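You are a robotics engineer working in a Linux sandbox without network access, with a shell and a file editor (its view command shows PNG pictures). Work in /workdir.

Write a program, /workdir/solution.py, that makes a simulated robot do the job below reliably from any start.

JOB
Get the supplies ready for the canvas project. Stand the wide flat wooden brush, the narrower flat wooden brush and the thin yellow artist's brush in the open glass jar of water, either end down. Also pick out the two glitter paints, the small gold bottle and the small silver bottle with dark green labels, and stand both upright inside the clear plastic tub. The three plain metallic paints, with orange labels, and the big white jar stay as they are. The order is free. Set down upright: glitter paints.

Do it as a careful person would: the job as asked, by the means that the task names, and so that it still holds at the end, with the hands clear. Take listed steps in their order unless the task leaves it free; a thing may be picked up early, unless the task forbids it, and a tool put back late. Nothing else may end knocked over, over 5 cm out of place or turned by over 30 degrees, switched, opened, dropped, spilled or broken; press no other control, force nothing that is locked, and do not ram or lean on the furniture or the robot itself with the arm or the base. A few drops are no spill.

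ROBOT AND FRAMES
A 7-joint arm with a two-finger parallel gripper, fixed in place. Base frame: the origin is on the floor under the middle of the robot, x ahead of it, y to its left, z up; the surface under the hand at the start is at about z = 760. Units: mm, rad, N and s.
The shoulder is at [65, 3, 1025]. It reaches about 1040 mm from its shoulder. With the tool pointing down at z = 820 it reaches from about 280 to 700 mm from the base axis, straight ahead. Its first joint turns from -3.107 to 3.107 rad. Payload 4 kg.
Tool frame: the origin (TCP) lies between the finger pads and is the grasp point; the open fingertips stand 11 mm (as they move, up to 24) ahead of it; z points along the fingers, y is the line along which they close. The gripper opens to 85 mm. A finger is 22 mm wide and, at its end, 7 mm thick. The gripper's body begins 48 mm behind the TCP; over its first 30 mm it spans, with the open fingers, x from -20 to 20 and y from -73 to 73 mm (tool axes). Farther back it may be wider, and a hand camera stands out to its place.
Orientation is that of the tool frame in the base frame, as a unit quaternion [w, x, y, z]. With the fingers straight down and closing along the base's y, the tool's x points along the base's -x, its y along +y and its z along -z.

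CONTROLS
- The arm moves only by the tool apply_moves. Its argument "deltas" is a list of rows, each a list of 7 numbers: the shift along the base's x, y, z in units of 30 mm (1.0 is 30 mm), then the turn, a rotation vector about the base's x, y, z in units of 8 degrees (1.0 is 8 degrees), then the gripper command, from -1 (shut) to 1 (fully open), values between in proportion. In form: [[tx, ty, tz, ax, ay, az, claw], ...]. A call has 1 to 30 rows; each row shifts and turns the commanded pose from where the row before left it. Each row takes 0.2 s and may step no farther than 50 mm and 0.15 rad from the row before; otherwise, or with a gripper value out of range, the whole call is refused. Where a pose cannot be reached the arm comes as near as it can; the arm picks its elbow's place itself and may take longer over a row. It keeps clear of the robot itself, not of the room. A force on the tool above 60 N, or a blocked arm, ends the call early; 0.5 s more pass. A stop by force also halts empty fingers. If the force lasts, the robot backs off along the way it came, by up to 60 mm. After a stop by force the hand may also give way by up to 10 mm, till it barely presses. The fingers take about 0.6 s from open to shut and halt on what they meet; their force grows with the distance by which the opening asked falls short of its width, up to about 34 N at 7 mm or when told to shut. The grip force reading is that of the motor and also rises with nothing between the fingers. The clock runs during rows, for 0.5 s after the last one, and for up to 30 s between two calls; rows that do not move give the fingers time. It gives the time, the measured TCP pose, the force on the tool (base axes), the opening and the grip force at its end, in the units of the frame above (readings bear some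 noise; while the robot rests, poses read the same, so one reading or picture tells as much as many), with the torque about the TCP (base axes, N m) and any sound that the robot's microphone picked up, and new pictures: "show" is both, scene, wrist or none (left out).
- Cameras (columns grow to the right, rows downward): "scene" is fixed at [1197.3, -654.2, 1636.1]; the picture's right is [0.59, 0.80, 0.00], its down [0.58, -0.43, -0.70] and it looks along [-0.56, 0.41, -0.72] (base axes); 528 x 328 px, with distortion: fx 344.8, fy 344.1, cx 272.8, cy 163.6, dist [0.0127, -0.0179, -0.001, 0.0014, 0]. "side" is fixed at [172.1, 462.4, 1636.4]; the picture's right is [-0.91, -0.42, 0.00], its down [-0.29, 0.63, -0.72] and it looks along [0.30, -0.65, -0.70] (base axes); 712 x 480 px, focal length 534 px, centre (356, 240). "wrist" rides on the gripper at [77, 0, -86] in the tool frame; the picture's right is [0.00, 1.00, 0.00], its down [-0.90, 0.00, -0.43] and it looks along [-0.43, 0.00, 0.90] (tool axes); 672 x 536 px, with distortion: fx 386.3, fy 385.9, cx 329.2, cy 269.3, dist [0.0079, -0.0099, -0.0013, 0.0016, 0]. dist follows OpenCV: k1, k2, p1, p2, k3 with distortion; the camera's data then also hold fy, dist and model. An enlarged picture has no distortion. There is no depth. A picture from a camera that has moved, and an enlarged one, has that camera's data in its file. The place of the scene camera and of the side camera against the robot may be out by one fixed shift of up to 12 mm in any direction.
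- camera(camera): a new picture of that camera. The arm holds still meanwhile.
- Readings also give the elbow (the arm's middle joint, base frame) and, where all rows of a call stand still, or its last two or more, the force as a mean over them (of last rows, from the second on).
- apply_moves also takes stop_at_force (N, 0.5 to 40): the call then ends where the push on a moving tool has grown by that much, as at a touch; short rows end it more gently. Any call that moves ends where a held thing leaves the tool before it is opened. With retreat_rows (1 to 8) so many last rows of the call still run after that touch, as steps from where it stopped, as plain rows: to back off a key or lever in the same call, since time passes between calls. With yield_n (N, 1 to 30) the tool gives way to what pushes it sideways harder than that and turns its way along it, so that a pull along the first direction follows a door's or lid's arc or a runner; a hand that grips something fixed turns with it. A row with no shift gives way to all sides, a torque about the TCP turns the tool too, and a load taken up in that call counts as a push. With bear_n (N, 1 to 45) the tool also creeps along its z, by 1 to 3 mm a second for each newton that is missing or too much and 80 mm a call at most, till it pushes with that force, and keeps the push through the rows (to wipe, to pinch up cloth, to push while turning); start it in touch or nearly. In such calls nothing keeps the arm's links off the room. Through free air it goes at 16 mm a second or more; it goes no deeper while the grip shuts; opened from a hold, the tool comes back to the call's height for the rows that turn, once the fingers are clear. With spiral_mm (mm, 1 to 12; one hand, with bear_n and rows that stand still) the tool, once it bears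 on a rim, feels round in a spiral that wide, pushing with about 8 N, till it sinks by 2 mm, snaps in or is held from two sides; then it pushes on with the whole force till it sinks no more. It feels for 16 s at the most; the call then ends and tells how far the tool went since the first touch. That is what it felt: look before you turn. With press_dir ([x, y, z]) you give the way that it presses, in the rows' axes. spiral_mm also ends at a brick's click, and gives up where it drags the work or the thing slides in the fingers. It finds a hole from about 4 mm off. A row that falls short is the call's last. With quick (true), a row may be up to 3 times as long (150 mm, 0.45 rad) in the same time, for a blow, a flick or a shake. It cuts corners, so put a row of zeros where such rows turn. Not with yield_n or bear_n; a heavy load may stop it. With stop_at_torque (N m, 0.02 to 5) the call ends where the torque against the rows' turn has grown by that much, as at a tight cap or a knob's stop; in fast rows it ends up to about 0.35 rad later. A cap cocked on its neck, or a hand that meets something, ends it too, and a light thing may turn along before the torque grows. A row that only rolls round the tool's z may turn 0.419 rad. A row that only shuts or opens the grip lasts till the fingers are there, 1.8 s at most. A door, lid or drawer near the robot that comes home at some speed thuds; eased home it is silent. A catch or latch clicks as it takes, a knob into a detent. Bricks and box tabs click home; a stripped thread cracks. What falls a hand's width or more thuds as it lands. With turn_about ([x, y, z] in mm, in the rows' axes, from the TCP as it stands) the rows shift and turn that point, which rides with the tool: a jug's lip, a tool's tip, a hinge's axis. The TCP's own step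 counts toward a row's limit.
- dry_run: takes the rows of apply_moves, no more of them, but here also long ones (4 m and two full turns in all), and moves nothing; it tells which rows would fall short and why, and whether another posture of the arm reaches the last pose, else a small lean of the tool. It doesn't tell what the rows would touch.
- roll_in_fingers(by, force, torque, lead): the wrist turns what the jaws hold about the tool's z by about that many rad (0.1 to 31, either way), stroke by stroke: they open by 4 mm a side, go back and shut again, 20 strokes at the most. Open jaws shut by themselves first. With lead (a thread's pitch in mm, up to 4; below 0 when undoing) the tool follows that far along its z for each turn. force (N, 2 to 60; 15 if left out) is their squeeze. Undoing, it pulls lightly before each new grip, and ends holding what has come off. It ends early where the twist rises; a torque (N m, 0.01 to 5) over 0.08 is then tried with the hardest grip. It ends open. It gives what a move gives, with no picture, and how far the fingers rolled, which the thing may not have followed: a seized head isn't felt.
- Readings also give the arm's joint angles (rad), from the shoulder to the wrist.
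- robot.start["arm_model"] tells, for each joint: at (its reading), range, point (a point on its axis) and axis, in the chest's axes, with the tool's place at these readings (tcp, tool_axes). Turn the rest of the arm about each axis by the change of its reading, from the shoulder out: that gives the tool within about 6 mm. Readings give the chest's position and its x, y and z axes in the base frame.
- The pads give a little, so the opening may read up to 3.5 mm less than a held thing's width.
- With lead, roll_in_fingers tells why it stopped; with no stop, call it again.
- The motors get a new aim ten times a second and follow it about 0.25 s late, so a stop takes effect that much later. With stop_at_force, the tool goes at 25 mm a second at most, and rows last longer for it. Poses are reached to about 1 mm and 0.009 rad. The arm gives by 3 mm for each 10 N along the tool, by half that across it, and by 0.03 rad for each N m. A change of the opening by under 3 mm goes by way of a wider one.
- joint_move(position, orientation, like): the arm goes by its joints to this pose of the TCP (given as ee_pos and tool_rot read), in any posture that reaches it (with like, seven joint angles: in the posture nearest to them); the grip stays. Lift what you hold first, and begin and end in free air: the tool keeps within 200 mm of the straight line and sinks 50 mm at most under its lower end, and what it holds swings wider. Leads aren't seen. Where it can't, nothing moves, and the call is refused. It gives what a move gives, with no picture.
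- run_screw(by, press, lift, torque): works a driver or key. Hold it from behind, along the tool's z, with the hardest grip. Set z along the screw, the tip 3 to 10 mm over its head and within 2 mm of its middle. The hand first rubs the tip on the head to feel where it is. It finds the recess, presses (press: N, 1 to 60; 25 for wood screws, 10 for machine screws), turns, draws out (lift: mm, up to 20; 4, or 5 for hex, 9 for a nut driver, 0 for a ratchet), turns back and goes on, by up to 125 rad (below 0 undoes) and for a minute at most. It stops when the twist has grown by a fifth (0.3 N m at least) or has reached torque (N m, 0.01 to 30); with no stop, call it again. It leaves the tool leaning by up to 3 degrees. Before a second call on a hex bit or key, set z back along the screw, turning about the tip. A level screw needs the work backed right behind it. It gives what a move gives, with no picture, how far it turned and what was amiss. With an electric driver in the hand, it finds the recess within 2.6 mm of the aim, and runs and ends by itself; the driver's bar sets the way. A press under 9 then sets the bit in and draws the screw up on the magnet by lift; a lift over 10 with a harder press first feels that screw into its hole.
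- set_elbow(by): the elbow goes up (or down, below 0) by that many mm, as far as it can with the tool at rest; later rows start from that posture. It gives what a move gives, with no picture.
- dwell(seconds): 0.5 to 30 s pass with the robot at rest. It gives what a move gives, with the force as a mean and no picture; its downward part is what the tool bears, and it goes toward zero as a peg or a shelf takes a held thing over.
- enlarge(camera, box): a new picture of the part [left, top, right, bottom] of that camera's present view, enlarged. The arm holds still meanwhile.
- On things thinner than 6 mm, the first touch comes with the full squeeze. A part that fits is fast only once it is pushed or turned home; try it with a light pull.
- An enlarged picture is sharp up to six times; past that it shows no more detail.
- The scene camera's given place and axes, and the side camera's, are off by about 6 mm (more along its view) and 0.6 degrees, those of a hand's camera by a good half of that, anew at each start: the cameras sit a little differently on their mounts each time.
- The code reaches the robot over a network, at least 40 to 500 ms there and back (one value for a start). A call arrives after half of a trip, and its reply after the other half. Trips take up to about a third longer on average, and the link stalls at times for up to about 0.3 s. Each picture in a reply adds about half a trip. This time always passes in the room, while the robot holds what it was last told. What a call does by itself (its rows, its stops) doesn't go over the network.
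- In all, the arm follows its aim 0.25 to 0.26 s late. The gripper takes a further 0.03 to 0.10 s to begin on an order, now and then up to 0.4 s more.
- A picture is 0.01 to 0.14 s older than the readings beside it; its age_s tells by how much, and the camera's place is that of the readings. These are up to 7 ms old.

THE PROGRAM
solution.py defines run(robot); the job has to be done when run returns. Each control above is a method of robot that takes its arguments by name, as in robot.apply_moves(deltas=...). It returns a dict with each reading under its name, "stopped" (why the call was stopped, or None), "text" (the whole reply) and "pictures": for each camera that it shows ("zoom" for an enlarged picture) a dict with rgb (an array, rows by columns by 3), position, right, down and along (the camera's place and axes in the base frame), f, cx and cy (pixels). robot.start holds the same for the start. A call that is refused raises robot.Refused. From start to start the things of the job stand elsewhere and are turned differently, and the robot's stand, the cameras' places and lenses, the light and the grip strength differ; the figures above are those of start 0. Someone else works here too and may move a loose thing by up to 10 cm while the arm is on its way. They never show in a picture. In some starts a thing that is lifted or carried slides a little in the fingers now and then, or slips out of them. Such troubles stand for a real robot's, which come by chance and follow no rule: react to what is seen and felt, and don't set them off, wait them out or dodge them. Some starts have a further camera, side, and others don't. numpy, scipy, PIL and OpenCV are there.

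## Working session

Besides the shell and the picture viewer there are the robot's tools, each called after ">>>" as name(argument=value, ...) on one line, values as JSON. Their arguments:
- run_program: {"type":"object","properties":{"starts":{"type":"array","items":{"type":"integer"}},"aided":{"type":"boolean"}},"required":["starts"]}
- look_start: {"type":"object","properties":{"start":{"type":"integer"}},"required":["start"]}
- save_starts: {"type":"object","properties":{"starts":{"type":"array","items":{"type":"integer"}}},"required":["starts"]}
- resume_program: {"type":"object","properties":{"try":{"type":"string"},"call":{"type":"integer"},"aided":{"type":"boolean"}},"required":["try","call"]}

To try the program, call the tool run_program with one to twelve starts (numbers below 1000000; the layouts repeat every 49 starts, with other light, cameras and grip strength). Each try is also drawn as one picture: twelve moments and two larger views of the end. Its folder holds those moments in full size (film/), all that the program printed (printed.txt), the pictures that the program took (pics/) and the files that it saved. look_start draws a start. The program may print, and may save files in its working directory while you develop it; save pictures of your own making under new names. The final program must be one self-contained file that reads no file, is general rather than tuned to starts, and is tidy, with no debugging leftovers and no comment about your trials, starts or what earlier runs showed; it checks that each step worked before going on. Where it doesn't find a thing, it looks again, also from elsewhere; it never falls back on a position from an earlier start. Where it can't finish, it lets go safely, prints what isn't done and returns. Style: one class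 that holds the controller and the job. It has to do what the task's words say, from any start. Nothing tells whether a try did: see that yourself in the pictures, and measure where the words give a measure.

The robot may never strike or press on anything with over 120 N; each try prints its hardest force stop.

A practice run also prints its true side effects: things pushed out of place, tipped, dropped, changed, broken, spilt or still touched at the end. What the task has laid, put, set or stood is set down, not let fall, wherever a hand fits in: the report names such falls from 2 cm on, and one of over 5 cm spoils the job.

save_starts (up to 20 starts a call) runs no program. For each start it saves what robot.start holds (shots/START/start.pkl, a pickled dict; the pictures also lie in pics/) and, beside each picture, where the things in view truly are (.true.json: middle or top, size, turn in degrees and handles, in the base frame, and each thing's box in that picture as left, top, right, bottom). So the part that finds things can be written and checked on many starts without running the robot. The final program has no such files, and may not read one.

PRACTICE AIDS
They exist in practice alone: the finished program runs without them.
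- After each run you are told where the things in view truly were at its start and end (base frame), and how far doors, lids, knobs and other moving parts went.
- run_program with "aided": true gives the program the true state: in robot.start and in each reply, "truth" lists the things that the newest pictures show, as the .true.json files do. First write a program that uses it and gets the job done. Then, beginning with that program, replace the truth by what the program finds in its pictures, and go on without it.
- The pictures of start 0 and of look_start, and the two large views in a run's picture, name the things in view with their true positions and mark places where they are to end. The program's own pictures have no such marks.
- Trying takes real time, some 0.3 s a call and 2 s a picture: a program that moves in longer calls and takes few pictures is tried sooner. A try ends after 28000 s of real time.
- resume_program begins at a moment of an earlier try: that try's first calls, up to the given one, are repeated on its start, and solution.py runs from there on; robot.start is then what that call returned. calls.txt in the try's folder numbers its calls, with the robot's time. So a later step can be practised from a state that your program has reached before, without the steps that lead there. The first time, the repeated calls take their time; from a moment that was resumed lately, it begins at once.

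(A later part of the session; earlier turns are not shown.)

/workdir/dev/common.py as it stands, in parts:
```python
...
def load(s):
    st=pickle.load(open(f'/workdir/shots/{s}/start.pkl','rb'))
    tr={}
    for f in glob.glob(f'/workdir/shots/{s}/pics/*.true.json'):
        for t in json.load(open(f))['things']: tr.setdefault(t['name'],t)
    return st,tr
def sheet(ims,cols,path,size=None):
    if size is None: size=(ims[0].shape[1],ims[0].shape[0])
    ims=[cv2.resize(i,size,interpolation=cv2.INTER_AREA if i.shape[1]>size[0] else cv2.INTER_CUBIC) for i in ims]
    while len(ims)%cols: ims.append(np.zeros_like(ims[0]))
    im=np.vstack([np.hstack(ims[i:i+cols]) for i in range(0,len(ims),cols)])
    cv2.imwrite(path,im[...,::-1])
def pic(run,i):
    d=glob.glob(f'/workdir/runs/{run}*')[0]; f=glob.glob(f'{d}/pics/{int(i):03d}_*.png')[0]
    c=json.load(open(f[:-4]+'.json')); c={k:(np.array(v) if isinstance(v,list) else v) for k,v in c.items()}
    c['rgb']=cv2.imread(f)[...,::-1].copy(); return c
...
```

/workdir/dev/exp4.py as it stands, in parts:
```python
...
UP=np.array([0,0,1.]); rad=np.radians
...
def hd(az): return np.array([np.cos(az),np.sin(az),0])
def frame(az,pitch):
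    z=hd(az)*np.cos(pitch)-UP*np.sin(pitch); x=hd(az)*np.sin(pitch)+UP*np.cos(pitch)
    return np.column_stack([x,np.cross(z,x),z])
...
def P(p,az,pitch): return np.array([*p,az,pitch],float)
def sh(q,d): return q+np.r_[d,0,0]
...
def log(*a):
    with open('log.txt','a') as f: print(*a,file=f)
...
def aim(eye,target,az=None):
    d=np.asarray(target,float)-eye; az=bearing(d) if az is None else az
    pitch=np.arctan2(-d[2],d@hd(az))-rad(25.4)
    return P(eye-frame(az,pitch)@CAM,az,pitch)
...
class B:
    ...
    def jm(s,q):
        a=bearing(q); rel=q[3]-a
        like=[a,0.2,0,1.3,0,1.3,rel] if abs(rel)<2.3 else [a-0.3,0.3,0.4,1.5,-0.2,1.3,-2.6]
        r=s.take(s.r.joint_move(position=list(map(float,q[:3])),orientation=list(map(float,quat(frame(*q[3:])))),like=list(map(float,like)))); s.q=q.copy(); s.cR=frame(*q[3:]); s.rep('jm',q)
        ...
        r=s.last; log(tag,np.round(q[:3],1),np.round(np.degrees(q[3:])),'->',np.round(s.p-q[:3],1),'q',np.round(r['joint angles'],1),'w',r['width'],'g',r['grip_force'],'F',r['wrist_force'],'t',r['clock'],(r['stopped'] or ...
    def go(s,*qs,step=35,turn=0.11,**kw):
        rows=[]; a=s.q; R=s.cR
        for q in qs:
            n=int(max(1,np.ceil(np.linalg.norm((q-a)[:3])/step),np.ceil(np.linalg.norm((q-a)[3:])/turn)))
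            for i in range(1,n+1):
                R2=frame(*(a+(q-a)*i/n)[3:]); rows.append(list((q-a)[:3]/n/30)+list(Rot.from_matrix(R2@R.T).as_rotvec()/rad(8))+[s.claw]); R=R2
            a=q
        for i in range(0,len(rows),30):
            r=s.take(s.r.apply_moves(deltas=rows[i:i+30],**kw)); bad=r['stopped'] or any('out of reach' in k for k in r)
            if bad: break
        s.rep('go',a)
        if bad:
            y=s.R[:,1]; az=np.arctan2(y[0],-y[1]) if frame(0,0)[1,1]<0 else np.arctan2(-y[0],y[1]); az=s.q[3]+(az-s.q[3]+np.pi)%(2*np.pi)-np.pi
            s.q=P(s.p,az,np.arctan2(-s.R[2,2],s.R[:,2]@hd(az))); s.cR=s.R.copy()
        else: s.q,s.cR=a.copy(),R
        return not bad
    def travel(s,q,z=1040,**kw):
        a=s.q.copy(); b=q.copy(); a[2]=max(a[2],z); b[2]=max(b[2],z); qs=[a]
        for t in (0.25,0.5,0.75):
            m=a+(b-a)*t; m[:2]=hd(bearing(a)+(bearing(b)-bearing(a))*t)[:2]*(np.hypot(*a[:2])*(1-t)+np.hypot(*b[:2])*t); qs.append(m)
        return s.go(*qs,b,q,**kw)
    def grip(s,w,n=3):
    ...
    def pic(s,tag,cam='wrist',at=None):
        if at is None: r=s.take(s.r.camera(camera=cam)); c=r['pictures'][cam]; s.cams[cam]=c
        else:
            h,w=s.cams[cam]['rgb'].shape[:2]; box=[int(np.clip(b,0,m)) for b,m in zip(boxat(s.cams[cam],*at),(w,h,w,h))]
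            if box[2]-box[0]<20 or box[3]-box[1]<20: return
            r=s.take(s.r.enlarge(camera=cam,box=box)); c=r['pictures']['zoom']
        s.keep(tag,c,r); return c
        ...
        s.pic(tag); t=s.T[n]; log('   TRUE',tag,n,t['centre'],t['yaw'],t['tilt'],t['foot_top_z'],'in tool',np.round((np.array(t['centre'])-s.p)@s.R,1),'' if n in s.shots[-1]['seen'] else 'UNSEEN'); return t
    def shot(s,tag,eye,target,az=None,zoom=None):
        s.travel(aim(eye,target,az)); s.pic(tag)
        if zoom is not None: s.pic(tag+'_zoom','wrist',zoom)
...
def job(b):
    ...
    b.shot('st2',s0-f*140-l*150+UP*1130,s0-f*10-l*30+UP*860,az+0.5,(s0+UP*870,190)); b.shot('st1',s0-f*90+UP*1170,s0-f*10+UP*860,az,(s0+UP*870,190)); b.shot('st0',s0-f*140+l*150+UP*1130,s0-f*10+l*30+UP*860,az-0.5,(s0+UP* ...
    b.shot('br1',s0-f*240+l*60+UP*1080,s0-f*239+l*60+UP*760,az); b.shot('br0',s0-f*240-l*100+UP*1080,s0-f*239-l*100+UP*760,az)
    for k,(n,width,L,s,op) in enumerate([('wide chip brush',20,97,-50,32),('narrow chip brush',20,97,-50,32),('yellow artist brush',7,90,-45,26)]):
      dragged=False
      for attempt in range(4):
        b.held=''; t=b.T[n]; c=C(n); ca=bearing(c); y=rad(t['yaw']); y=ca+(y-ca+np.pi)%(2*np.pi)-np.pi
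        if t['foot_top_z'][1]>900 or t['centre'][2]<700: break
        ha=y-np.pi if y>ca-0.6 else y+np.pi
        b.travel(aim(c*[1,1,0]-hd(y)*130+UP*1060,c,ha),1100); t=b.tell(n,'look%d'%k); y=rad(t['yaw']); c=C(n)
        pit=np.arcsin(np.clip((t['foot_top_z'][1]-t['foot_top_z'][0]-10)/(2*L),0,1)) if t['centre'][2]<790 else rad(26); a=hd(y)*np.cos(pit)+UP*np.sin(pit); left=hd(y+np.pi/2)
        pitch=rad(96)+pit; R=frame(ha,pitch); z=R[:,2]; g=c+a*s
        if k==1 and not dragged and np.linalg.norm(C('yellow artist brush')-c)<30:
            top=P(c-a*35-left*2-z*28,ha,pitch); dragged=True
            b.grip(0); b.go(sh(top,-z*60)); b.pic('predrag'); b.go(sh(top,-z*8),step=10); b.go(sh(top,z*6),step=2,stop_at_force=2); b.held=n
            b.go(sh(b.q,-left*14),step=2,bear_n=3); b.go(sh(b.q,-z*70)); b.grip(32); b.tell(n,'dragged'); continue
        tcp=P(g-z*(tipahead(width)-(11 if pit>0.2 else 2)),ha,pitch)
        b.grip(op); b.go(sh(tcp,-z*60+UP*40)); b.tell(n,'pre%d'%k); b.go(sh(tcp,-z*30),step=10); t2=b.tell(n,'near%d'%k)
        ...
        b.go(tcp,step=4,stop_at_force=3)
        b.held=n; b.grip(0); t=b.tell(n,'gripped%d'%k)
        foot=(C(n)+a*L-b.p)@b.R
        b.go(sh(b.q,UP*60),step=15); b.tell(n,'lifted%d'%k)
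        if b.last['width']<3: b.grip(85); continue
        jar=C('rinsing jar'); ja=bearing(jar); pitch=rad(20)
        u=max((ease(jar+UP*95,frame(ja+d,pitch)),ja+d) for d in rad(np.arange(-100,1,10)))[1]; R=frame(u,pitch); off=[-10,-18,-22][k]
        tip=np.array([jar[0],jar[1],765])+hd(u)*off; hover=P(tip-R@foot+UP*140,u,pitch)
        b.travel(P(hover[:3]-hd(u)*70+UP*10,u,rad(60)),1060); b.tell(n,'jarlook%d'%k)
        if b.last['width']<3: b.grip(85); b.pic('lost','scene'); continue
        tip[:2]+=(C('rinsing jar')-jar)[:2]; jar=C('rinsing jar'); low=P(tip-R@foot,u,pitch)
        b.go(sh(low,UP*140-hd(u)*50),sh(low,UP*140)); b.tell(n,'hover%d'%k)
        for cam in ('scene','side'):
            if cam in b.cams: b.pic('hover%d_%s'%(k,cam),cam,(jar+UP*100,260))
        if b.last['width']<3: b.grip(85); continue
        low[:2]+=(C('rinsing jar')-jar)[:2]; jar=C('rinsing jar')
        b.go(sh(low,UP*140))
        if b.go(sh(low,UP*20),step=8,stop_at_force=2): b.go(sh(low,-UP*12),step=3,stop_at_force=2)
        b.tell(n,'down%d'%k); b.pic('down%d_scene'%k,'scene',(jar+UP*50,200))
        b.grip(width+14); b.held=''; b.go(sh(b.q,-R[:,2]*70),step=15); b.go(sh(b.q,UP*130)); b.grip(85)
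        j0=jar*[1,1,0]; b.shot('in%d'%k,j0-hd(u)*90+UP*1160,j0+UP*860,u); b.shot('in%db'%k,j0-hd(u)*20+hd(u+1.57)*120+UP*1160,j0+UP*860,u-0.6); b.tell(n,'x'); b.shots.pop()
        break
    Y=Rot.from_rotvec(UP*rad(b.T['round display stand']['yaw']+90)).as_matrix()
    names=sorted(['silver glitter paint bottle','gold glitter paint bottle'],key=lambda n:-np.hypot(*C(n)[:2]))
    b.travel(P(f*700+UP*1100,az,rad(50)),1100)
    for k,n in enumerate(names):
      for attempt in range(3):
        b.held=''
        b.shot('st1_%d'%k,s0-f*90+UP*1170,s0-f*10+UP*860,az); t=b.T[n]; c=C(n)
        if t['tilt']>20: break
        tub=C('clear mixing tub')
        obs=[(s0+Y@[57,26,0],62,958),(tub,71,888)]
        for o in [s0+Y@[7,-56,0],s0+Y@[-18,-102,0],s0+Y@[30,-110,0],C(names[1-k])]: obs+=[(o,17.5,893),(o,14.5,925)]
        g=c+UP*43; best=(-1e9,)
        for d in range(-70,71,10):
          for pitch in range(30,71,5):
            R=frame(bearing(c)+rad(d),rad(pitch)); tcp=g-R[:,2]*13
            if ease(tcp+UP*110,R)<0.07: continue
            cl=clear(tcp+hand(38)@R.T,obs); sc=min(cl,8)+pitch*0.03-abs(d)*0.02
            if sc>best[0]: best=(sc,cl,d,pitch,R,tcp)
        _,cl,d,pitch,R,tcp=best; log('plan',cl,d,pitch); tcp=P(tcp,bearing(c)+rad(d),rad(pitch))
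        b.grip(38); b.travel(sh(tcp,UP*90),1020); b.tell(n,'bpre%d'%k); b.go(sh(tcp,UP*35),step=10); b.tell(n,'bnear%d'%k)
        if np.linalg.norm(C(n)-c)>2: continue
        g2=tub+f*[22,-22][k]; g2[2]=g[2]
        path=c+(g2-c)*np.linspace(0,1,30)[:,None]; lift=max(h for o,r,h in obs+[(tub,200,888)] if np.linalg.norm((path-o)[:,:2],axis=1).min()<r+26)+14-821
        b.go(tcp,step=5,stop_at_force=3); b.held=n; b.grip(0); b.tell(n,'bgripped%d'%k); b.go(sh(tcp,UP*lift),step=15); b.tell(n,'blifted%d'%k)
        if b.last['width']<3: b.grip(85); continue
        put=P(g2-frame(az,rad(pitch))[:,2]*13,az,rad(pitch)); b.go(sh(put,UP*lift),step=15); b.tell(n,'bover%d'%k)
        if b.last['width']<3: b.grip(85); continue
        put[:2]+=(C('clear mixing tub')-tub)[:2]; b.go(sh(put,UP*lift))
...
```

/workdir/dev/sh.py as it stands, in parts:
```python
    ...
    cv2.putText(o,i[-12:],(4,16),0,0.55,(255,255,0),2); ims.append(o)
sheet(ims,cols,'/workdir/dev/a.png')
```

>>> run_program(starts=[1031,1032], aided=true)

```text
start 1031: the program ran to its end; ended at 256 s after 226 calls; force stops 0; side effects: none; picture: runs/010_start1031/film.png
truly, at the start (base frame, mm): wide chip brush middle [686.0, -32.0, 803.0], turned -10.0 degrees; rinsing jar middle [310.0, -271.0, 817.0], turned -60.0 degrees; round display stand middle [904.0, 34.0, 794.0], turned -90.0 degrees; narrow chip brush middle [682.0, 12.0, 806.0], turned -6.0 degrees; yellow artist brush middle [675.0, 36.0, 802.0], turned 0.0 degrees; gold glitter paint bottle middle [1003.0, -35.0, 867.0], turned 67.0 degrees; clear mixing tub middle [843.0, 33.0, 854.0], turned -90.0 degrees; silver glitter paint bottle middle [851.0, 147.0, 867.0], turned -51.0 degrees; drop cloth middle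 [643.0, 9.0, 763.0]; zip bag middle [723.0, 132.0, 789.0]
truly, at the end (base frame, mm): wide chip brush middle [686.0, -32.0, 803.0], turned -10.0 degrees; rinsing jar middle [310.0, -271.0, 817.0], turned -60.0 degrees; round display stand middle [904.0, 34.0, 794.0], turned -90.0 degrees; narrow chip brush middle [682.0, 12.0, 806.0], turned -6.0 degrees; yellow artist brush middle [675.0, 36.0, 802.0], turned 0.0 degrees; gold glitter paint bottle middle [866.0, 35.0, 871.0], turned 51.0 degrees; clear mixing tub middle [843.0, 33.0, 854.0], turned -90.0 degrees; silver glitter paint bottle middle [821.0, 33.0, 871.0], turned -59.0 degrees; silver glitter paint flip lid middle [821.0, 33.0, 923.0], turned to -0.0 degrees (shut 0.0, open 150.0); black bottle cap middle [821.0, 33.0, 912.0], turned -59.0 degrees; gold glitter paint flip lid middle [867.0, 35.0, 923.0], turned to -0.0 degrees (shut 0.0, open 150.0); black bottle cap middle [866.0, 35.0, 912.0], turned 51.0 degrees; brown jar lid middle [961.0, 60.0, 945.0], turned -89.0 degrees; gold paint flip lid middle [911.0, -22.0, 919.0], turned to -0.0 degrees (shut 0.0, open 150.0); black bottle cap middle [911.0, -22.0, 908.0], turned -98.0 degrees; base paint jar middle [961.0, 60.0, 885.0], turned -89.0 degrees
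truly, parts that move: pearl paint flip lid turns from 0 (shut) to 150 (open) degrees: -0 at the start, -0 to -0 on the way, -0 at the end; silver paint flip lid turns from 0 (shut) to 150 (open) degrees: -0 at the start, -0 to -0 on the way, -0 at the end; gold paint flip lid turns from 0 (shut) to 150 (open) degrees: -0 at the start, -0 to -0 on the way, -0 at the end; silver glitter paint flip lid turns from 0 (shut) to 150 (open) degrees: -0 at the start, -0 to -0 on the way, -0 at the end; gold glitter paint flip lid turns from 0 (shut) to 150 (open) degrees: -0 at the start, -0 to 0.1 on the way, -0 at the end

start 1032: the program ran to its end; ended at 363 s after 244 calls; force stops 0; side effects: none; picture: runs/010_start1032/film.png
truly, at the start (base frame, mm): wide chip brush middle [686.0, -82.0, 803.0], turned -10.0 degrees; rinsing jar middle [325.0, -55.0, 817.0], turned 80.0 degrees; round display stand middle [904.0, -16.0, 794.0], turned -90.0 degrees; narrow chip brush middle [682.0, -38.0, 806.0], turned -6.0 degrees; yellow artist brush middle [675.0, -14.0, 802.0], turned 0.0 degrees; gold glitter paint bottle middle [974.0, 97.0, 867.0], turned 97.0 degrees; clear mixing tub middle [843.0, -17.0, 854.0], turned -90.0 degrees; silver glitter paint bottle middle [849.0, 91.0, 867.0], turned -47.0 degrees
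truly, at the end (base frame, mm): wide chip brush middle [686.0, -82.0, 803.0], turned -10.0 degrees; rinsing jar middle [325.0, -55.0, 817.0], turned 80.0 degrees; round display stand middle [904.0, -16.0, 794.0], turned -90.0 degrees; narrow chip brush middle [682.0, -38.0, 806.0], turned -6.0 degrees; yellow artist brush middle [675.0, -14.0, 802.0], turned 0.0 degrees; gold glitter paint bottle middle [974.0, 97.0, 867.0], turned 97.0 degrees; clear mixing tub middle [843.0, -17.0, 854.0], turned -90.0 degrees; silver glitter paint bottle middle [821.0, -17.0, 871.0], turned -54.0 degrees; silver glitter paint flip lid middle [821.0, -17.0, 923.0], turned to -0.0 degrees (shut 0.0, open 150.0); black bottle cap middle [821.0, -17.0, 912.0], turned -54.0 degrees; brown jar lid middle [961.0, 10.0, 945.0], turned -89.0 degrees; gold glitter paint flip lid middle [974.0, 97.0, 919.0], turned to -0.0 degrees (shut 0.0, open 150.0); black bottle cap middle [974.0, 97.0, 908.0], turned 97.0 degrees; gold paint flip lid middle [911.0, -72.0, 919.0], turned to -0.0 degrees (shut 0.0, open 150.0); black bottle cap middle [911.0, -72.0, 908.0], turned -98.0 degrees; base paint jar middle [961.0, 10.0, 885.0], turned -89.0 degrees
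truly, parts that move: pearl paint flip lid turns from 0 (shut) to 150 (open) degrees: -0 at the start, -0 to -0 on the way, -0 at the end; silver paint flip lid turns from 0 (shut) to 150 (open) degrees: -0 at the start, -0 to -0 on the way, -0 at the end; gold paint flip lid turns from 0 (shut) to 150 (open) degrees: -0 at the start, -0 to -0 on the way, -0 at the end; silver glitter paint flip lid turns from 0 (shut) to 150 (open) degrees: -0 at the start, -0 to -0 on the way, -0 at the end; gold glitter paint flip lid turns from 0 (shut) to 150 (open) degrees: -0 at the start, -0 to -0 on the way, -0 at the end
```

```bash
cd /workdir; sed -n '12,30p' runs/010_start1031/log.txt | cut -c1-200; echo; grep -n "plan" -A12 runs/010_start1032/log.txt | head -30 | cut -c1-200
```

```text
   TRUE look0 wide chip brush [686.0, -32.0, 803.0] -10.0 29 [754.0, 852.0] in tool [-86.5 -59.8 285.3] 
grip 32 [ 635.6  -66.  1100.9] [-43.  71.] -> [0.1 0.1 0.2] q [ 0.5  1.2  2.3  1.2  1.6 -2.  -3.1] w 32.3 g 0.0 F [-0.5, 0.5, -0.3] t 50.3  
go [603.9 -17.5 882.6] [-190.  122.] -> [ 31.3 -49.  217.5] q [ 0.5  1.2  2.3  1.2  1.6 -2.  -3.1] w 32.3 g 0.1 F [1.3, 0.1, 0.6] t 51.1  [('out of reach, approached as far as the arm can', 'row 1 (ro
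   TRUE pre0 wide chip brush [686.0, -32.0, 803.0] -10.0 29 [754.0, 852.0] in tool [-86.3 -60.5 284.5] 
go [619.6 -20.3 817.1] [-190.  122.] -> [ 14.7 -45.7 281.9] q [ 0.5  1.2  2.3  1.2  1.6 -2.  -3.1] w 32.3 g 0.0 F [0.4, 0.3, 0.3] t 52.2  [('out of reach, approached as far as the arm can', 'row 1 (ro
   TRUE near0 wide chip brush [686.0, -32.0, 803.0] -10.0 29 [754.0, 852.0] in tool [-85.7 -60.9 283.5] 
go [635.2 -23.  791.7] [-190.  122.] -> [ -6.7 -45.1 299.3] q [ 0.5  1.2  2.3  1.2  1.6 -2.  -3.1] w 32.3 g 0.0 F [0.5, -0.7, -0.4] t 54.4  [('out of reach, approached as far as the arm can', 'row 6 (
grip 0 [ 628.5  -68.1 1091. ] [-45.  71.] -> [ 0.   0.  -0.1] q [ 0.5  1.2  2.3  1.2  1.6 -2.  -3.1] w 0.0 g 17.5 F [0.3, -0.6, 0.4] t 55.9  
   TRUE gripped0 wide chip brush [686.0, -32.0, 803.0] -10.0 29 [754.0, 852.0] in tool [-79.2 -64.3 277.6] 
go [ 628.5  -68.1 1151. ] [-45.  71.] -> [ -0.8  -1.2 -51.5] q [ 0.5  1.2  2.3  1.2  1.7 -2.1 -3.1] w 0.0 g 18.0 F [1.1, 0.3, -0.4] t 57.0  [('out of reach, approached as far as the arm can', 'row 1 (
   TRUE lifted0 wide chip brush [686.0, -32.0, 803.0] -10.0 29 [754.0, 852.0] in tool [-82.3 -65.7 285.7] 
grip 85 [ 627.7  -69.3 1099.5] [-45.  71.] -> [-0.2  0.   0.3] q [ 0.5  1.2  2.3  1.2  1.7 -2.  -3.1] w 85.2 g 0.0 F [0.8, 0.0, 0.5] t 59.2  
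go [635.9 -23.2 976. ] [-190.   91.] -> [ -9.8 -45.9 123.4] q [ 0.5  1.2  2.3  1.2  1.7 -2.1 -3.1] w 85.2 g 0.1 F [-0.1, -0.5, 0.0] t 60.2  [('out of reach, approached as far as the arm can', 'row 2 (
   TRUE look0 wide chip brush [686.0, -32.0, 803.0] -10.0 29 [754.0, 852.0] in tool [-81.5 -69.6 285.2] 
grip 32 [ 626.1  -69.1 1099.4] [-45.  71.] -> [-0.1 -0.2  0.2] q [ 0.5  1.2  2.3  1.2  1.7 -2.1 -3.1] w 32.4 g 0.0 F [-0.2, 0.0, 1.4] t 62.2  
go [603.9 -17.5 882.6] [-190.  122.] -> [ 20.9 -52.1 216.2] q [ 0.5  1.2  2.3  1.2  1.7 -2.1 -3.1] w 32.4 g 0.1 F [-1.3, -0.4, -0.2] t 63.1  [('out of reach, approached as far as the arm can', 'row 1 
   TRUE pre0 wide chip brush [686.0, -32.0, 803.0] -10.0 29 [754.0, 852.0] in tool [-80.8 -70.9 284.8] 
go [619.6 -20.3 817.1] [-190.  122.] -> [  5.1 -49.6 280.7] q [ 0.5  1.2  2.3  1.2  1.7 -2.  -3.1] w 32.4 g 0.0 F [-0.2, -0.2, -1.1] t 64.2  [('out of reach, approached as far as the arm can', 'row 1 
   TRUE near0 wide chip brush [686.0, -32.0, 803.0] -10.0 29 [754.0, 852.0] in tool [-80.6 -71.2 283.8] 

166:plan -2.4871507558447448 -30 30
167-grip 38 [ 810.   -14.3 1054.6] [-1. 50.] -> [-0.1 -1.2 -0.7] q [ 0.6  1.2  1.9  1.2  1.4 -1.4 -2.4] w 38.5 g 0.0 F [0.3, 0.8, 0.2] t 271.6  
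168-go [ 963.7  101.6 1006.5] [-24.  30.] -> [-49.7 -41.9  24.3] q [ 0.6  1.3  1.8  1.   1.6 -1.  -3.1] w 38.5 g 0.0 F [-0.4, -0.8, -1.0] t 274.2  [('out of reach, approached as far as the arm can', '
169-   TRUE bpre0 gold glitter paint bottle [974.0, 97.0, 867.0] 97.0 0 [821.0, 913.0] in tool [-104.2  -53.2  134.7] 
170-go [963.7 101.6 951.5] [-24.  30.] -> [-49.8 -40.   78.1] q [ 0.7  1.3  1.8  1.   1.6 -0.9 -3.1] w 38.5 g 0.1 F [0.0, -0.1, 0.5] t 276.1  [('out of reach, approached as far as the arm can', 'row 1
171-   TRUE bnear0 gold glitter paint bottle [974.0, 97.0, 867.0] 97.0 0 [821.0, 913.0] in tool [-102.6  -51.5  134.6] 
172-go [963.7 101.6 916.5] [-24.  30.] -> [-44.2 -30.1  96.9] q [ 0.7  1.3  1.8  1.   1.6 -0.9 -3.1] w 38.5 g 0.0 F [0.0, 0.0, 0.5] t 279.5  [('out of reach, approached as far as the arm can', 'row 8 
173-grip 0 [ 919.5   71.5 1013.4] [-16.  35.] -> [-0.2  0.2 -0.8] q [ 0.7  1.4  1.8  1.   1.6 -0.9 -3.1] w 0.1 g 23.4 F [-0.4, 0.2, 0.7] t 281.4  
174-   TRUE bgripped0 gold glitter paint bottle [974.0, 97.0, 867.0] 97.0 0 [821.0, 913.0] in tool [-92.8 -40.2 120.9] 
175-go [ 963.7  101.6 1067.5] [-24.  30.] -> [-43.6 -29.1 -53.7] q [ 0.7  1.3  1.7  1.   1.6 -0.9 -3.1] w 0.1 g 23.2 F [-0.1, 0.5, -0.4] t 283.4  [('out of reach, approached as far as the arm can', 'r
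176-   TRUE blifted0 gold glitter paint bottle [974.0, 97.0, 867.0] 97.0 0 [821.0, 913.0] in tool [-94.2 -39.  121.1] 
177-grip 85 [ 920.1   72.5 1013.8] [-16.  35.] -> [-0.1 -0.2 -0.5] q [ 0.7  1.3  1.7  1.   1.6 -0.9 -3.1] w 85.5 g 0.1 F [-0.4, 0.3, -0.4] t 286.4  
178-go [ 810.   -14.3 1054.6] [-1. 50.] -> [109.3  86.5 -33.3] q [ 0.7  1.3  1.7  1.   1.6 -0.9 -3.1] w 85.5 g 0.0 F [0.7, 0.0, -0.2] t 287.6  [('out of reach, approached as far as the arm can', 'row 
179:plan -2.4871507558447448 -30 30
180-grip 38 [ 919.3   72.2 1021.3] [-16.  35.] -> [0.  0.  0.5] q [ 0.7  1.3  1.7  1.   1.6 -0.9 -3.1] w 37.6 g 0.0 F [0.7, 0.6, -0.1] t 290.5  
181-go [ 963.7  101.6 1006.5] [-24.  30.] -> [-43.5 -28.8  15.4] q [ 0.7  1.3  1.8  1.   1.6 -0.9 -3.1] w 37.6 g 0.0 F [-1.3, 0.0, -0.4] t 291.9  [('out of reach, approached as far as the arm can', 'r
182-   TRUE bpre0 gold glitter paint bottle [974.0, 97.0, 867.0] 97.0 0 [821.0, 913.0] in tool [-101.7  -37.8  125.3] 
183-go [963.7 101.6 951.5] [-24.  30.] -> [-43.6 -28.4  69.4] q [ 0.7  1.3  1.7  1.   1.6 -0.9 -3.1] w 37.6 g 0.0 F [-0.7, 0.1, 0.9] t 293.8  [('out of reach, approached as far as the arm can', 'row 1
184-   TRUE bnear0 gold glitter paint bottle [974.0, 97.0, 867.0] 97.0 0 [821.0, 913.0] in tool [-100.8  -37.5  124.9] 
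185-go [963.7 101.6 916.5] [-24.  30.] -> [-40.4 -21.6  93.9] q [ 0.7  1.4  1.8  1.   1.6 -0.9 -3.1] w 37.6 g 0.0 F [0.5, 0.1, 0.0] t 296.5  [('out of reach, approached as far as the arm can', 'row 5 
186-grip 0 [ 923.3   80.  1010.4] [-16.  34.] -> [-0.1 -0.1 -0.2] q [ 0.7  1.4  1.8  1.   1.6 -0.9 -3.1] w 0.0 g 24.1 F [-0.2, 0.4, 0.1] t 298.5  
187-   TRUE bgripped0 gold glitter paint bottle [974.0, 97.0, 867.0] 97.0 0 [821.0, 913.0] in tool [-93.9 -31.1 116.6] 
188-go [ 963.7  101.6 1067.5] [-24.  30.] -> [-39.8 -21.2 -56.1] q [ 0.7  1.4  1.8  1.   1.6 -0.9 -3.1] w 0.0 g 23.2 F [-0.3, 0.5, 0.0] t 300.5  [('out of reach, approached as far as the arm can', 'ro
189-   TRUE blifted0 gold glitter paint bottle [974.0, 97.0, 867.0] 97.0 0 [821.0, 913.0] in tool [-95.2 -30.4 116.8] 
190-grip 85 [ 923.9   80.4 1011.4] [-16.  34.] -> [-0.2 -0.1 -0.2] q [ 0.7  1.4  1.8  1.   1.6 -0.9 -3.1] w 85.3 g 0.0 F [-0.5, 0.4, 0.3] t 303.5  
191-go [ 810.   -14.3 1054.6] [-1. 50.] -> [112.9  96.1 -34.7] q [ 0.7  1.3  1.7  1.   1.6 -0.8 -3.1] w 85.3 g 0.1 F [-0.2, -0.4, 0.9] t 304.7  [('out of reach, approached as far as the arm can', 'row
192:plan -2.4871507558447448 -30 30
193-grip 38 [ 922.9   81.8 1019.9] [-15.  34.] -> [ 0.  -1.3  1. ] q [ 0.7  1.3  1.7  1.   1.6 -0.8 -3. ] w 38.5 g 0.1 F [0.8, -0.6, 0.1] t 307.5  
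194-go [ 963.7  101.6 1006.5] [-24.  30.] -> [-40.1 -20.5  14.4] q [ 0.7  1.3  1.7  1.   1.6 -0.9 -3.1] w 38.5 g 0.0 F [-0.3, 0.2, 0.1] t 308.9  [('out of reach, approached as far as the arm can', 'ro
195-   TRUE bpre0 gold glitter paint bottle [974.0, 97.0, 867.0] 97.0 0 [821.0, 913.0] in tool [-103.2  -28.1  122.6] 
```

```bash
cd /workdir; sed -n '1,11p' runs/010_start1031/log.txt | cut -c1-420; python3 - <<'E'
import pickle
st=pickle.load(open('shots/0/start.pkl','rb')); print(st['arm_model']); print(st["joints allow a turn about the tool's z of"] if "joints allow a turn about the tool's z of" in st else '')
E
grep -n "^jm\|^go" runs/008_start9/log.txt 2>/dev/null| sed -n '1,60p' | cut -c1-110 | awk 'NR%3==1'
```

```text
jm [ 444.2    0.  1224.7] [ 0. 51.] -> [ 0.1  0.4 -0.2] q [-0.  -0.3 -0.   1.7 -0.   1.   0. ] w 85.3 g 0.0 F [0.4, -0.4, 0.3] t 7.9  
go [ 340.3 -285.5 1224.7] [-40.  51.] -> [ 0.4  1.4 -1.1] q [-0.3 -0.3  0.4  1.7  0.1  1.  -0. ] w 85.3 g 0.1 F [-0.6, -0.8, -0.2] t 11.6  
go [  77.1 -437.5 1224.7] [-80.  51.] -> [ 0.4  0.9 -0.9] q [-0.5 -0.3  0.8  1.7  0.3  1.  -0.1] w 85.3 g 0.1 F [-0.3, 0.2, 0.2] t 15.3  
go [ 316.8 -277.  1046.4] [-41.  74.] -> [ 0.4  1.3 -4.6] q [-0.2 -0.   0.6  1.9 -0.   1.   0.1] w 85.3 g 0.0 F [0.8, 0.2, -0.3] t 19.0  
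go [ 436.8 -217.9 1034.8] [-127.   45.] -> [ 1.8  0.6 -0.8] q [ 0.2  0.6  0.4  1.4  0.5  1.5 -2.1] w 85.3 g 0.0 F [-0.3, 0.5, -0.2] t 23.6  
go [ 797.1 -104.9 1019. ] [31. 32.] -> [ 1.3 -0.6  1.8] q [-0.8  0.9 -0.7  1.3  2.6 -0.5 -1.7] w 85.3 g 0.0 F [-0.3, -0.1, -0.1] t 30.8  
go [ 810.1   30.5 1054.6] [ 2. 50.] -> [ 1.7  1.  -0.2] q [ 0.3  0.6  0.4  1.2  2.7 -0.7 -2.8] w 85.3 g 0.0 F [0.6, -0.7, -1.1] t 34.0  
go [ 786.9  164.4 1019. ] [-26.  32.] -> [  7.4 -27.8  22.5] q [ 1.   1.4  2.   1.4  1.6 -1.1 -3.1] w 85.3 g 0.2 F [0.8, -0.3, -0.5] t 37.3  [('out of reach, approached as far as the arm can', 'row 8 (row 8: joint 7 at its end (1 is at the shoulder); short by 13.0 mm and 0.052 rad)')]
go [629.6  83.7 969.2] [ 2. 64.] -> [-0.7 -2.6  0.6] q [ 1.   1.1  1.8  1.7  1.7 -1.4 -2.3] w 85.3 g 0.1 F [-0.5, -0.5, -0.5] t 40.8  
go [635.6 -76.2 969.2] [ 2. 64.] -> [ 0.5 -0.4  1.2] q [ 0.6  1.   1.7  1.7  1.7 -1.5 -2. ] w 85.3 g 0.0 F [0.4, -0.4, -0.3] t 44.5  
go [635.9 -23.2 976. ] [-190.   91.] -> [ -0.3 -42.8 124.9] q [ 0.5  1.2  2.3  1.2  1.6 -2.  -3.1] w 85.3 g 0.0 F [0.1, 0.2, 0.0] t 48.3  [('out of reach, approached as far as the arm can', 'row 12 (row 12: joint 6, 7 at its end (1 is at the shoulder); short by 2.0 mm and 0.052 rad)')]
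{'at': [2.13209, -0.60964, 1.35595, 1.59698, 0.59708, 1.6715, 2.38848], 'range': [[-3.05433, 3.05433], [-2.19911, 2.19911], [-3.05433, 3.05433], [0.03491, 2.53073], [-3.05433, 3.05433], [-2.04204, 2.04204], [-3.05433, 3.05433]], 'point': [[60.0, 0.0, -128.4], [64.5, 2.9, 0.0], [134.1, -95.7, 172.5], [194.3, -194.1, 348.5], [341.7, -48.6, 373.1], [418.5, 23.6, 383.7], [418.4, 23.7, 216.3]], 'axis': [[0.0, 0.0, 1.0], [-0.8465, -0.5323, 0.0], [-0.3048, 0.4847, -0.8199], [-0.6069, 0.5646, 0.5594], [-0.7258, -0.6805, -0.1006], [-0.684, 0.7295, 0.0], [0.0, -0.0001, 1.0]], 'slides': [False, False, False, False, False, False, False], 'tcp': [418.4, 23.7, 74.2], 'tool_axes': [[-1.0, -0.0001, 0.0], [-0.0001, 1.0, 0.0001], [0.0, 0.0001, -1.0]]}

2:jm [ 598.4  -43.7 1000. ] -> [ 0.1 -0.1 -0.4] q [ 0.1  0.5  0.3  1.4 -0.1  1.1 -3. ] w 85.2 g 0.1 F [-0.8, 0
9:go [ 635.2 -123.   791.7] -> [ 0.3 -0.2 -0.1] q [-0.4  0.8 -0.2  1.9 -0.7 -0.1 -2.3] w 31.7 g 0.1 F [-0.4, -
17:go [ 372.9  -47.3 1052.4] -> [ 1.2  0.7 -1. ] q [ 1.2  0.8  1.1  1.8  0.5  1.4 -2.1] w 21.6 g 34.8 F [0.4, 
23:go [ 353.7 -145.4  900.4] -> [ 1.3  0.5 13.2] q [ 1.   1.1  1.   2.1  0.4  0.9 -2.3] w 21.6 g 35.3 F [0.7, 
31:go [ 598.4  -43.7 1060. ] -> [-0.2  0.6  0.3] q [ 0.5  0.6  1.1  1.3 -0.6  1.4 -2.7] w 33.7 g 0.1 F [0.5, 0
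38:go [667.6 -91.6 813.5] -> [-5.1  1.6  7.4] q [ 0.2  0.7  0.5  1.9 -1.6  0.3 -1.6] w 32.3 g 0.1 F [-0.3, 0.0
48:go [665.9 -96.4 881.8] -> [ 0.6  1.3 -0.5] q [ 0.2  0.7  0.6  1.8 -1.3  0.4 -2. ] w 20.9 g 34.7 F [0.0, 1.1
55:go [ 359.6 -120.  1006.3] -> [-0.2  1.6 -0.6] q [ 1.2  0.9  1.1  2.   0.5  1.1 -2.1] w 20.9 g 34.7 F [0.3, 
62:go [371.8 -53.7 904.4] -> [ 1.6 -0.3 -0.8] q [ 1.1  1.1  0.9  1.9  0.3  1.2 -2.2] w 33.6 g 0.1 F [0.2, -1.4
69:go [597. -69. 885.] -> [ 1.3  0.7 -0.2] q [ 0.2  0.5  0.5  2.  -1.3  0.4 -1.7] w 25.9 g 0.2 F [-1.0, 0.1, -
77:go [629.8 -69.  854.5] -> [0.6 0.  0.8] q [ 0.1  0.6  0.4  2.  -1.4  0.3 -1.7] w 5.6 g 32.9 F [0.4, 0.2, 0.
84:go [ 357.6 -130.5 1039.9] -> [ 0.2 -0.4  1. ] q [ 1.   0.6  0.9  2.   0.7  1.3 -2.3] w 5.6 g 33.1 F [-0.5, 
91:go [370.2 -64.9 919. ] -> [ 0.4  1.  -0.1] q [ 1.   1.   0.7  1.9  0.5  1.2 -2.4] w 20.7 g 0.1 F [-0.3, -0.
```

```bash
cd /workdir; python3 - <<'E'
s=open('dev/exp4.py').read()
s=s.replace('''    def go(s,*qs,step=35,turn=0.11,**kw):
        rows=[]; a=s.q; R=s.cR
''','''    def rows(s,qs,step,turn):
        rows=[]; a=s.q; R=s.cR
''').replace('''            a=q
        for i in range(0,len(rows),30):''','''            a=q
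        return rows,R
    def can(s,*qs):
        k=1
        while len(s.rows(qs,80*k,0.3*k)[0])>30: k*=1.3
        r=s.r.dry_run(deltas=s.rows(qs,80*k,0.3*k)[0])
        if 'would fall short' in r: log('DRY',r['would fall short'])
        return 'would fall short' not in r
    def swing(s,q):
        a=s.q.copy(); b=q.copy(); a[2]=max(a[2],1080); b[2]=max(b[2],1080); s.go(a); s.jm(b); s.go(q)
    def go(s,*qs,step=35,turn=0.11,**kw):
        rows,R=s.rows(qs,step,turn); a=qs[-1]
        for i in range(0,len(rows),30):''')
s=s.replace('''        return s.go(*qs,b,q,**kw)''','''        if not s.can(*qs,b,q,*then): return s.swing(q)
        return s.go(*qs,b,q)''').replace("def travel(s,q,z=1040,**kw):","def travel(s,q,z=1040,then=()):")
s=s.replace("def shot(s,tag,eye,target,az=None,zoom=None):\n        s.travel(aim(eye,target,az)); s.pic(tag)","def shot(s,tag,eye,target,az=None,zoom=None):\n        (s.swing if tag in ('jar0','st2','br1','st1_0','st1_1','end1') else s.travel)(aim(eye,target,az)); s.pic(tag)")
s=s.replace("b.travel(aim(c*[1,1,0]-hd(y)*130+UP*1060,c,ha),1100);","b.swing(aim(c*[1,1,0]-hd(y)*130+UP*1060,c,ha));")
s=s.replace("b.travel(P(hover[:3]-hd(u)*70+UP*10,u,rad(60)),1060)","b.travel(P(hover[:3]-hd(u)*70+UP*10,u,rad(60)),1060,[hover,sh(hover,-UP*150),sh(hover,-UP*140-R[:,2]*70)])")
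s=s.replace("    b.travel(P(f*700+UP*1100,az,rad(50)),1100)\n","")
s=s.replace("b.travel(sh(tcp,UP*90),1020)","b.travel(sh(tcp,UP*90),1020,[tcp,sh(tcp,UP*110)])")
s=s.replace("y=s.R[:,1]; az=np.arctan2(y[0],-y[1]) if frame(0,0)[1,1]<0 else np.arctan2(-y[0],y[1]);","y=s.R[:,1]; az=np.arctan2(y[0],-y[1]);")
open('dev/exp4.py','w').write(s)
E
cp dev/exp4.py solution.py
```

```text
(no output)
```

>>> run_program(starts=[1032], aided=true)

```text
start 1032: the program ran to its end; ended at 400 s after 215 calls; force stops 0; side effects: none; picture: runs/011_start1032/film.png
truly, at the start (base frame, mm): wide chip brush middle [686.0, -82.0, 803.0], turned -10.0 degrees; rinsing jar middle [325.0, -55.0, 817.0], turned 80.0 degrees; round display stand middle [904.0, -16.0, 794.0], turned -90.0 degrees; narrow chip brush middle [682.0, -38.0, 806.0], turned -6.0 degrees; yellow artist brush middle [675.0, -14.0, 802.0], turned 0.0 degrees; gold glitter paint bottle middle [974.0, 97.0, 867.0], turned 97.0 degrees; clear mixing tub middle [843.0, -17.0, 854.0], turned -90.0 degrees; silver glitter paint bottle middle [849.0, 91.0, 867.0], turned -47.0 degrees
truly, at the end (base frame, mm): wide chip brush middle [431.0, 36.0, 764.0], turned -88.0 degrees; rinsing jar middle [325.0, -55.0, 817.0], turned 80.0 degrees; round display stand middle [904.0, -16.0, 794.0], turned -90.0 degrees; narrow chip brush middle [321.0, -72.0, 850.0], turned 75.0 degrees; yellow artist brush middle [325.0, -59.0, 844.0], turned 79.0 degrees; gold glitter paint bottle middle [865.0, -18.0, 871.0], turned 121.0 degrees; clear mixing tub middle [843.0, -17.0, 854.0], turned -90.0 degrees; silver glitter paint bottle middle [821.0, -16.0, 871.0], turned -54.0 degrees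; silver glitter paint flip lid middle [820.0, -16.0, 923.0], turned to -0.0 degrees (shut 0.0, open 150.0); black bottle cap middle [821.0, -16.0, 912.0], turned -54.0 degrees; gold glitter paint flip lid middle [865.0, -18.0, 923.0], turned to -0.0 degrees (shut 0.0, open 150.0); black bottle cap middle [865.0, -18.0, 912.0], turned 121.0 degrees; brown jar lid middle [961.0, 10.0, 945.0], turned -89.0 degrees; zip bag middle [723.0, 82.0, 789.0]; gold paint flip lid middle [911.0, -72.0, 919.0], turned to -0.0 degrees (shut 0.0, open 150.0); base paint jar middle [961.0, 10.0, 885.0], turned -89.0 degrees
truly, parts that move: pearl paint flip lid turns from 0 (shut) to 150 (open) degrees: -0 at the start, -0 to -0 on the way, -0 at the end; silver paint flip lid turns from 0 (shut) to 150 (open) degrees: -0 at the start, -0 to -0 on the way, -0 at the end; gold paint flip lid turns from 0 (shut) to 150 (open) degrees: -0 at the start, -0 to -0 on the way, -0 at the end; silver glitter paint flip lid turns from 0 (shut) to 150 (open) degrees: -0 at the start, -0 to -0 on the way, -0 at the end; gold glitter paint flip lid turns from 0 (shut) to 150 (open) degrees: -0 at the start, -0 to -0 on the way, -0 at the end
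```

```bash
cd /workdir; sed -n '/look0/,/look1/p' runs/011_start1032/log.txt | cut -c1-210 | sed 's/wide chip brush//' | head -48; grep -c DRY runs/011_start1032/log.txt
```

```text
   TRUE look0  [686.0, -82.0, 803.0] -10.0 29 [754.0, 852.0] in tool [-47.4   1.  174. ] 
grip 32 [635.9 -73.2 976. ] [-190.   91.] -> [-1.3 -1.4 -0.3] q [ 0.3  0.8  1.1  1.1 -0.7  1.5 -2.7] w 31.6 g 0.1 F [0.3, 0.2, 0.6] t 90.9  
go [603.9 -67.5 882.6] [-190.  122.] -> [-0.8 -1.3 -0.1] q [ 0.6  0.7  1.   2.  -1.5  0.6 -1.9] w 31.6 g 0.0 F [0.4, 0.6, 0.1] t 93.1  
   TRUE pre0  [686.0, -82.0, 803.0] -10.0 29 [754.0, 852.0] in tool [-28.7   1.1 112. ] 
go [619.6 -70.3 817.1] [-190.  122.] -> [-0.8  0.2 -0.2] q [ 0.5  0.8  0.9  2.  -1.8  0.6 -1.6] w 31.6 g 0.0 F [-0.2, 0.2, 0.3] t 96.2  
   TRUE near0  [686.0, -82.0, 803.0] -10.0 29 [754.0, 852.0] in tool [-50.4  -0.   48.1] 
go [635.2 -73.  791.7] [-190.  122.] -> [-0.1 -0.7  0.6] q [ 0.5  0.9  0.9  2.  -1.9  0.6 -1.6] w 31.6 g 0.0 F [0.0, 0.2, 1.4] t 99.7  
grip 0 [635.2 -73.  791.7] [-190.  122.] -> [-0.4 -0.7  0.6] q [ 0.5  0.9  0.9  2.  -1.9  0.6 -1.6] w 22.2 g 29.3 F [0.5, -0.7, 0.0] t 101.5  
   TRUE gripped0  [686.0, -82.0, 803.0] -10.0 29 [754.0, 852.0] in tool [-49.6   0.6  18.6] 
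go [635.2 -73.  851.7] [-190.  122.] -> [-1.4 -0.2  1.9] q [ 0.5  0.8  1.   2.  -1.6  0.6 -1.8] w 22.2 g 29.1 F [-0.2, 0.1, -0.6] t 104.0  
   TRUE lifted0  [685.0, -82.0, 864.0] -10.0 29 [815.0, 913.0] in tool [-49.5   0.2  18.8] 
go [ 335.1    1.4 1062.1] [-100.   60.] -> [-2.   0.1 -0. ] q [ 1.5  0.2  1.3  1.9  0.3  1.5 -2.1] w 6.1 g 27.8 F [0.1, -0.4, -0.7] t 111.7  
   TRUE jarlook0  [337.0, 27.0, 1008.0] 81.0 90 [927.0, 1089.0] in tool [-49.5   0.3  33.9] 
go [ 323.4  -67.6 1052.1] [-100.   20.] -> [-1.   1.1 -0.7] q [ 1.4  0.7  1.2  2.   0.5  1.3 -2.1] w 6.1 g 27.8 F [0.5, -0.2, 0.0] t 115.2  
   TRUE hover0  [320.0, -83.0, 993.0] 81.0 90 [894.0, 1093.0] in tool [-49.2  -0.3  35.6] 
go [ 323.4  -67.6 1052.1] [-100.   20.] -> [-0.9  1.5 -0.7] q [ 1.4  0.7  1.2  2.   0.5  1.3 -2.1] w 6.1 g 27.9 F [-0.3, 0.2, 0.0] t 118.8  
go [323.4 -67.6 932.1] [-100.   20.] -> [ -0.8   1.3 100. ] q [ 1.4  0.8  1.2  2.1  0.5  1.3 -2.1] w 6.1 g 28.2 F [-0.1, -0.5, 1.3] t 120.9 stopped in row 4: the force on the tool changed by as much a [('stoppe
   TRUE down0  [320.0, -84.0, 974.0] 81.0 90 [875.0, 1074.0] in tool [-48.4  -0.4  36.7] 
grip 34 [ 322.6  -66.3 1032.1] [-100.   20.] -> [0.1 0.2 0.2] q [ 1.4  0.8  1.2  2.1  0.5  1.3 -2.1] w 34.2 g 0.1 F [0.4, 0.4, 0.1] t 124.1  
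go [ 333.6   -1.4 1056. ] [-100.   20.] -> [-0.6  0.4  0.4] q [ 1.4  0.8  1.1  1.9  0.4  1.5 -2.1] w 34.2 g 0.1 F [0.3, -0.9, -0.9] t 126.1  
go [ 333.6   -1.4 1186. ] [-100.   20.] -> [ 1.8 -0.5  2.8] q [ 1.5  0.6  1.3  1.7  0.6  1.8 -1.9] w 34.2 g 0.1 F [-0.3, 0.2, 0.4] t 127.9  
grip 85 [ 333.6   -1.4 1186. ] [-100.   20.] -> [ 1.4 -0.5  3.1] q [ 1.5  0.6  1.3  1.7  0.6  1.8 -1.9] w 85.3 g 0.0 F [0.6, 0.4, -0.8] t 130.3  
go [ 339.9   33.2 1044.6] [-100.   48.] -> [ 0.7 -1.2  1.4] q [ 1.5  0.5  1.2  1.8  0.2  1.5 -2. ] w 85.3 g 0.2 F [0.4, -1.1, 0.2] t 133.8  
go [ 447.7  -54.3 1044.6] [-134.   49.] -> [0.2 0.9 0.6] q [ 0.7  0.8  1.1  1.3 -0.1  1.8 -2. ] w 85.3 g 0.0 F [0.1, -0.2, -0.5] t 138.0  
   TRUE x  [431.0, 36.0, 764.0] -88.0 0 [759.0, 769.0] in tool [-225.2   74.5  176.4] 
go [ 447.7  -54.3 1080. ] [-134.   49.] -> [-0.3  0.7  1.2] q [ 0.7  0.8  1.2  1.2 -0.   1.8 -1.9] w 85.3 g 0.1 F [-0.5, -0.7, 0.4] t 141.0  
jm [ 629.9  -30.8 1080. ] [-187.   92.] -> [ 0.2 -0.4  0.5] q [ 0.3  0.7  0.8  0.9 -0.5  1.7 -2.9] w 85.3 g 0.0 F [0.4, -0.9, 0.1] t 145.1  
go [629.9 -30.8 976.3] [-187.   92.] -> [ 0.5  0.6 -0. ] q [ 0.3  0.7  0.8  1.2 -0.5  1.4 -2.9] w 85.3 g 0.0 F [0.4, -0.1, 0.3] t 146.7  
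   TRUE look1 narrow chip brush [680.0, -37.0, 806.0] -7.0 26 [759.0, 853.0] in tool [-45.2  -0.3 171.6] 
0
```

```bash
cd /workdir/dev; cat >> common.py <<'E'
def shots(run):
    d=glob.glob(f'/workdir/runs/{run}*')[0]; S=pickle.load(open(d+'/shots.pkl','rb'))
    for s in S:
        if 'png' in s['pic']: s['pic']['rgb']=cv2.imdecode(s['pic'].pop('png'),1)
    return S
def shot(S,tag,k=-1): return [s for s in S if s['tag']==tag][k]
def tiles(items,cols,w,h,path='/workdir/dev/a.png'):
    ims=[]
    for name,im in items:
        if im.ndim==2: im=np.dstack([im]*3)
        im=np.clip(im,0,255).astype(np.uint8)
        s=min(w/im.shape[1],h/im.shape[0]); im=cv2.resize(im,None,fx=s,fy=s,interpolation=cv2.INTER_AREA if s<1 else cv2.INTER_CUBIC); o=np.zeros((h,w,3),np.uint8); o[:im.shape[0],:im.shape[1]]=im[:h,:w]
        cv2.putText(o,str(name),(4,16),0,0.55,(255,255,0),2); ims.append(o)
    sheet(ims,cols,path)
E
cat > sv.py <<'E'
import sys
from common import *
# usage: sv.py run cols w h tags...
S=shots(sys.argv[1]); tiles([(t,shot(S,t)['pic']['rgb']) for t in sys.argv[5:]],*map(int,sys.argv[2:5]))
E
python3 sv.py 011 4 448 358 look0 pre0 near0 lifted0 jarlook0 hover0 hover0_scene down0 jarlook1 hover1 hover1_scene down1 jarlook2 hover2 hover2_scene in2b
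```

```text
(no output)
```

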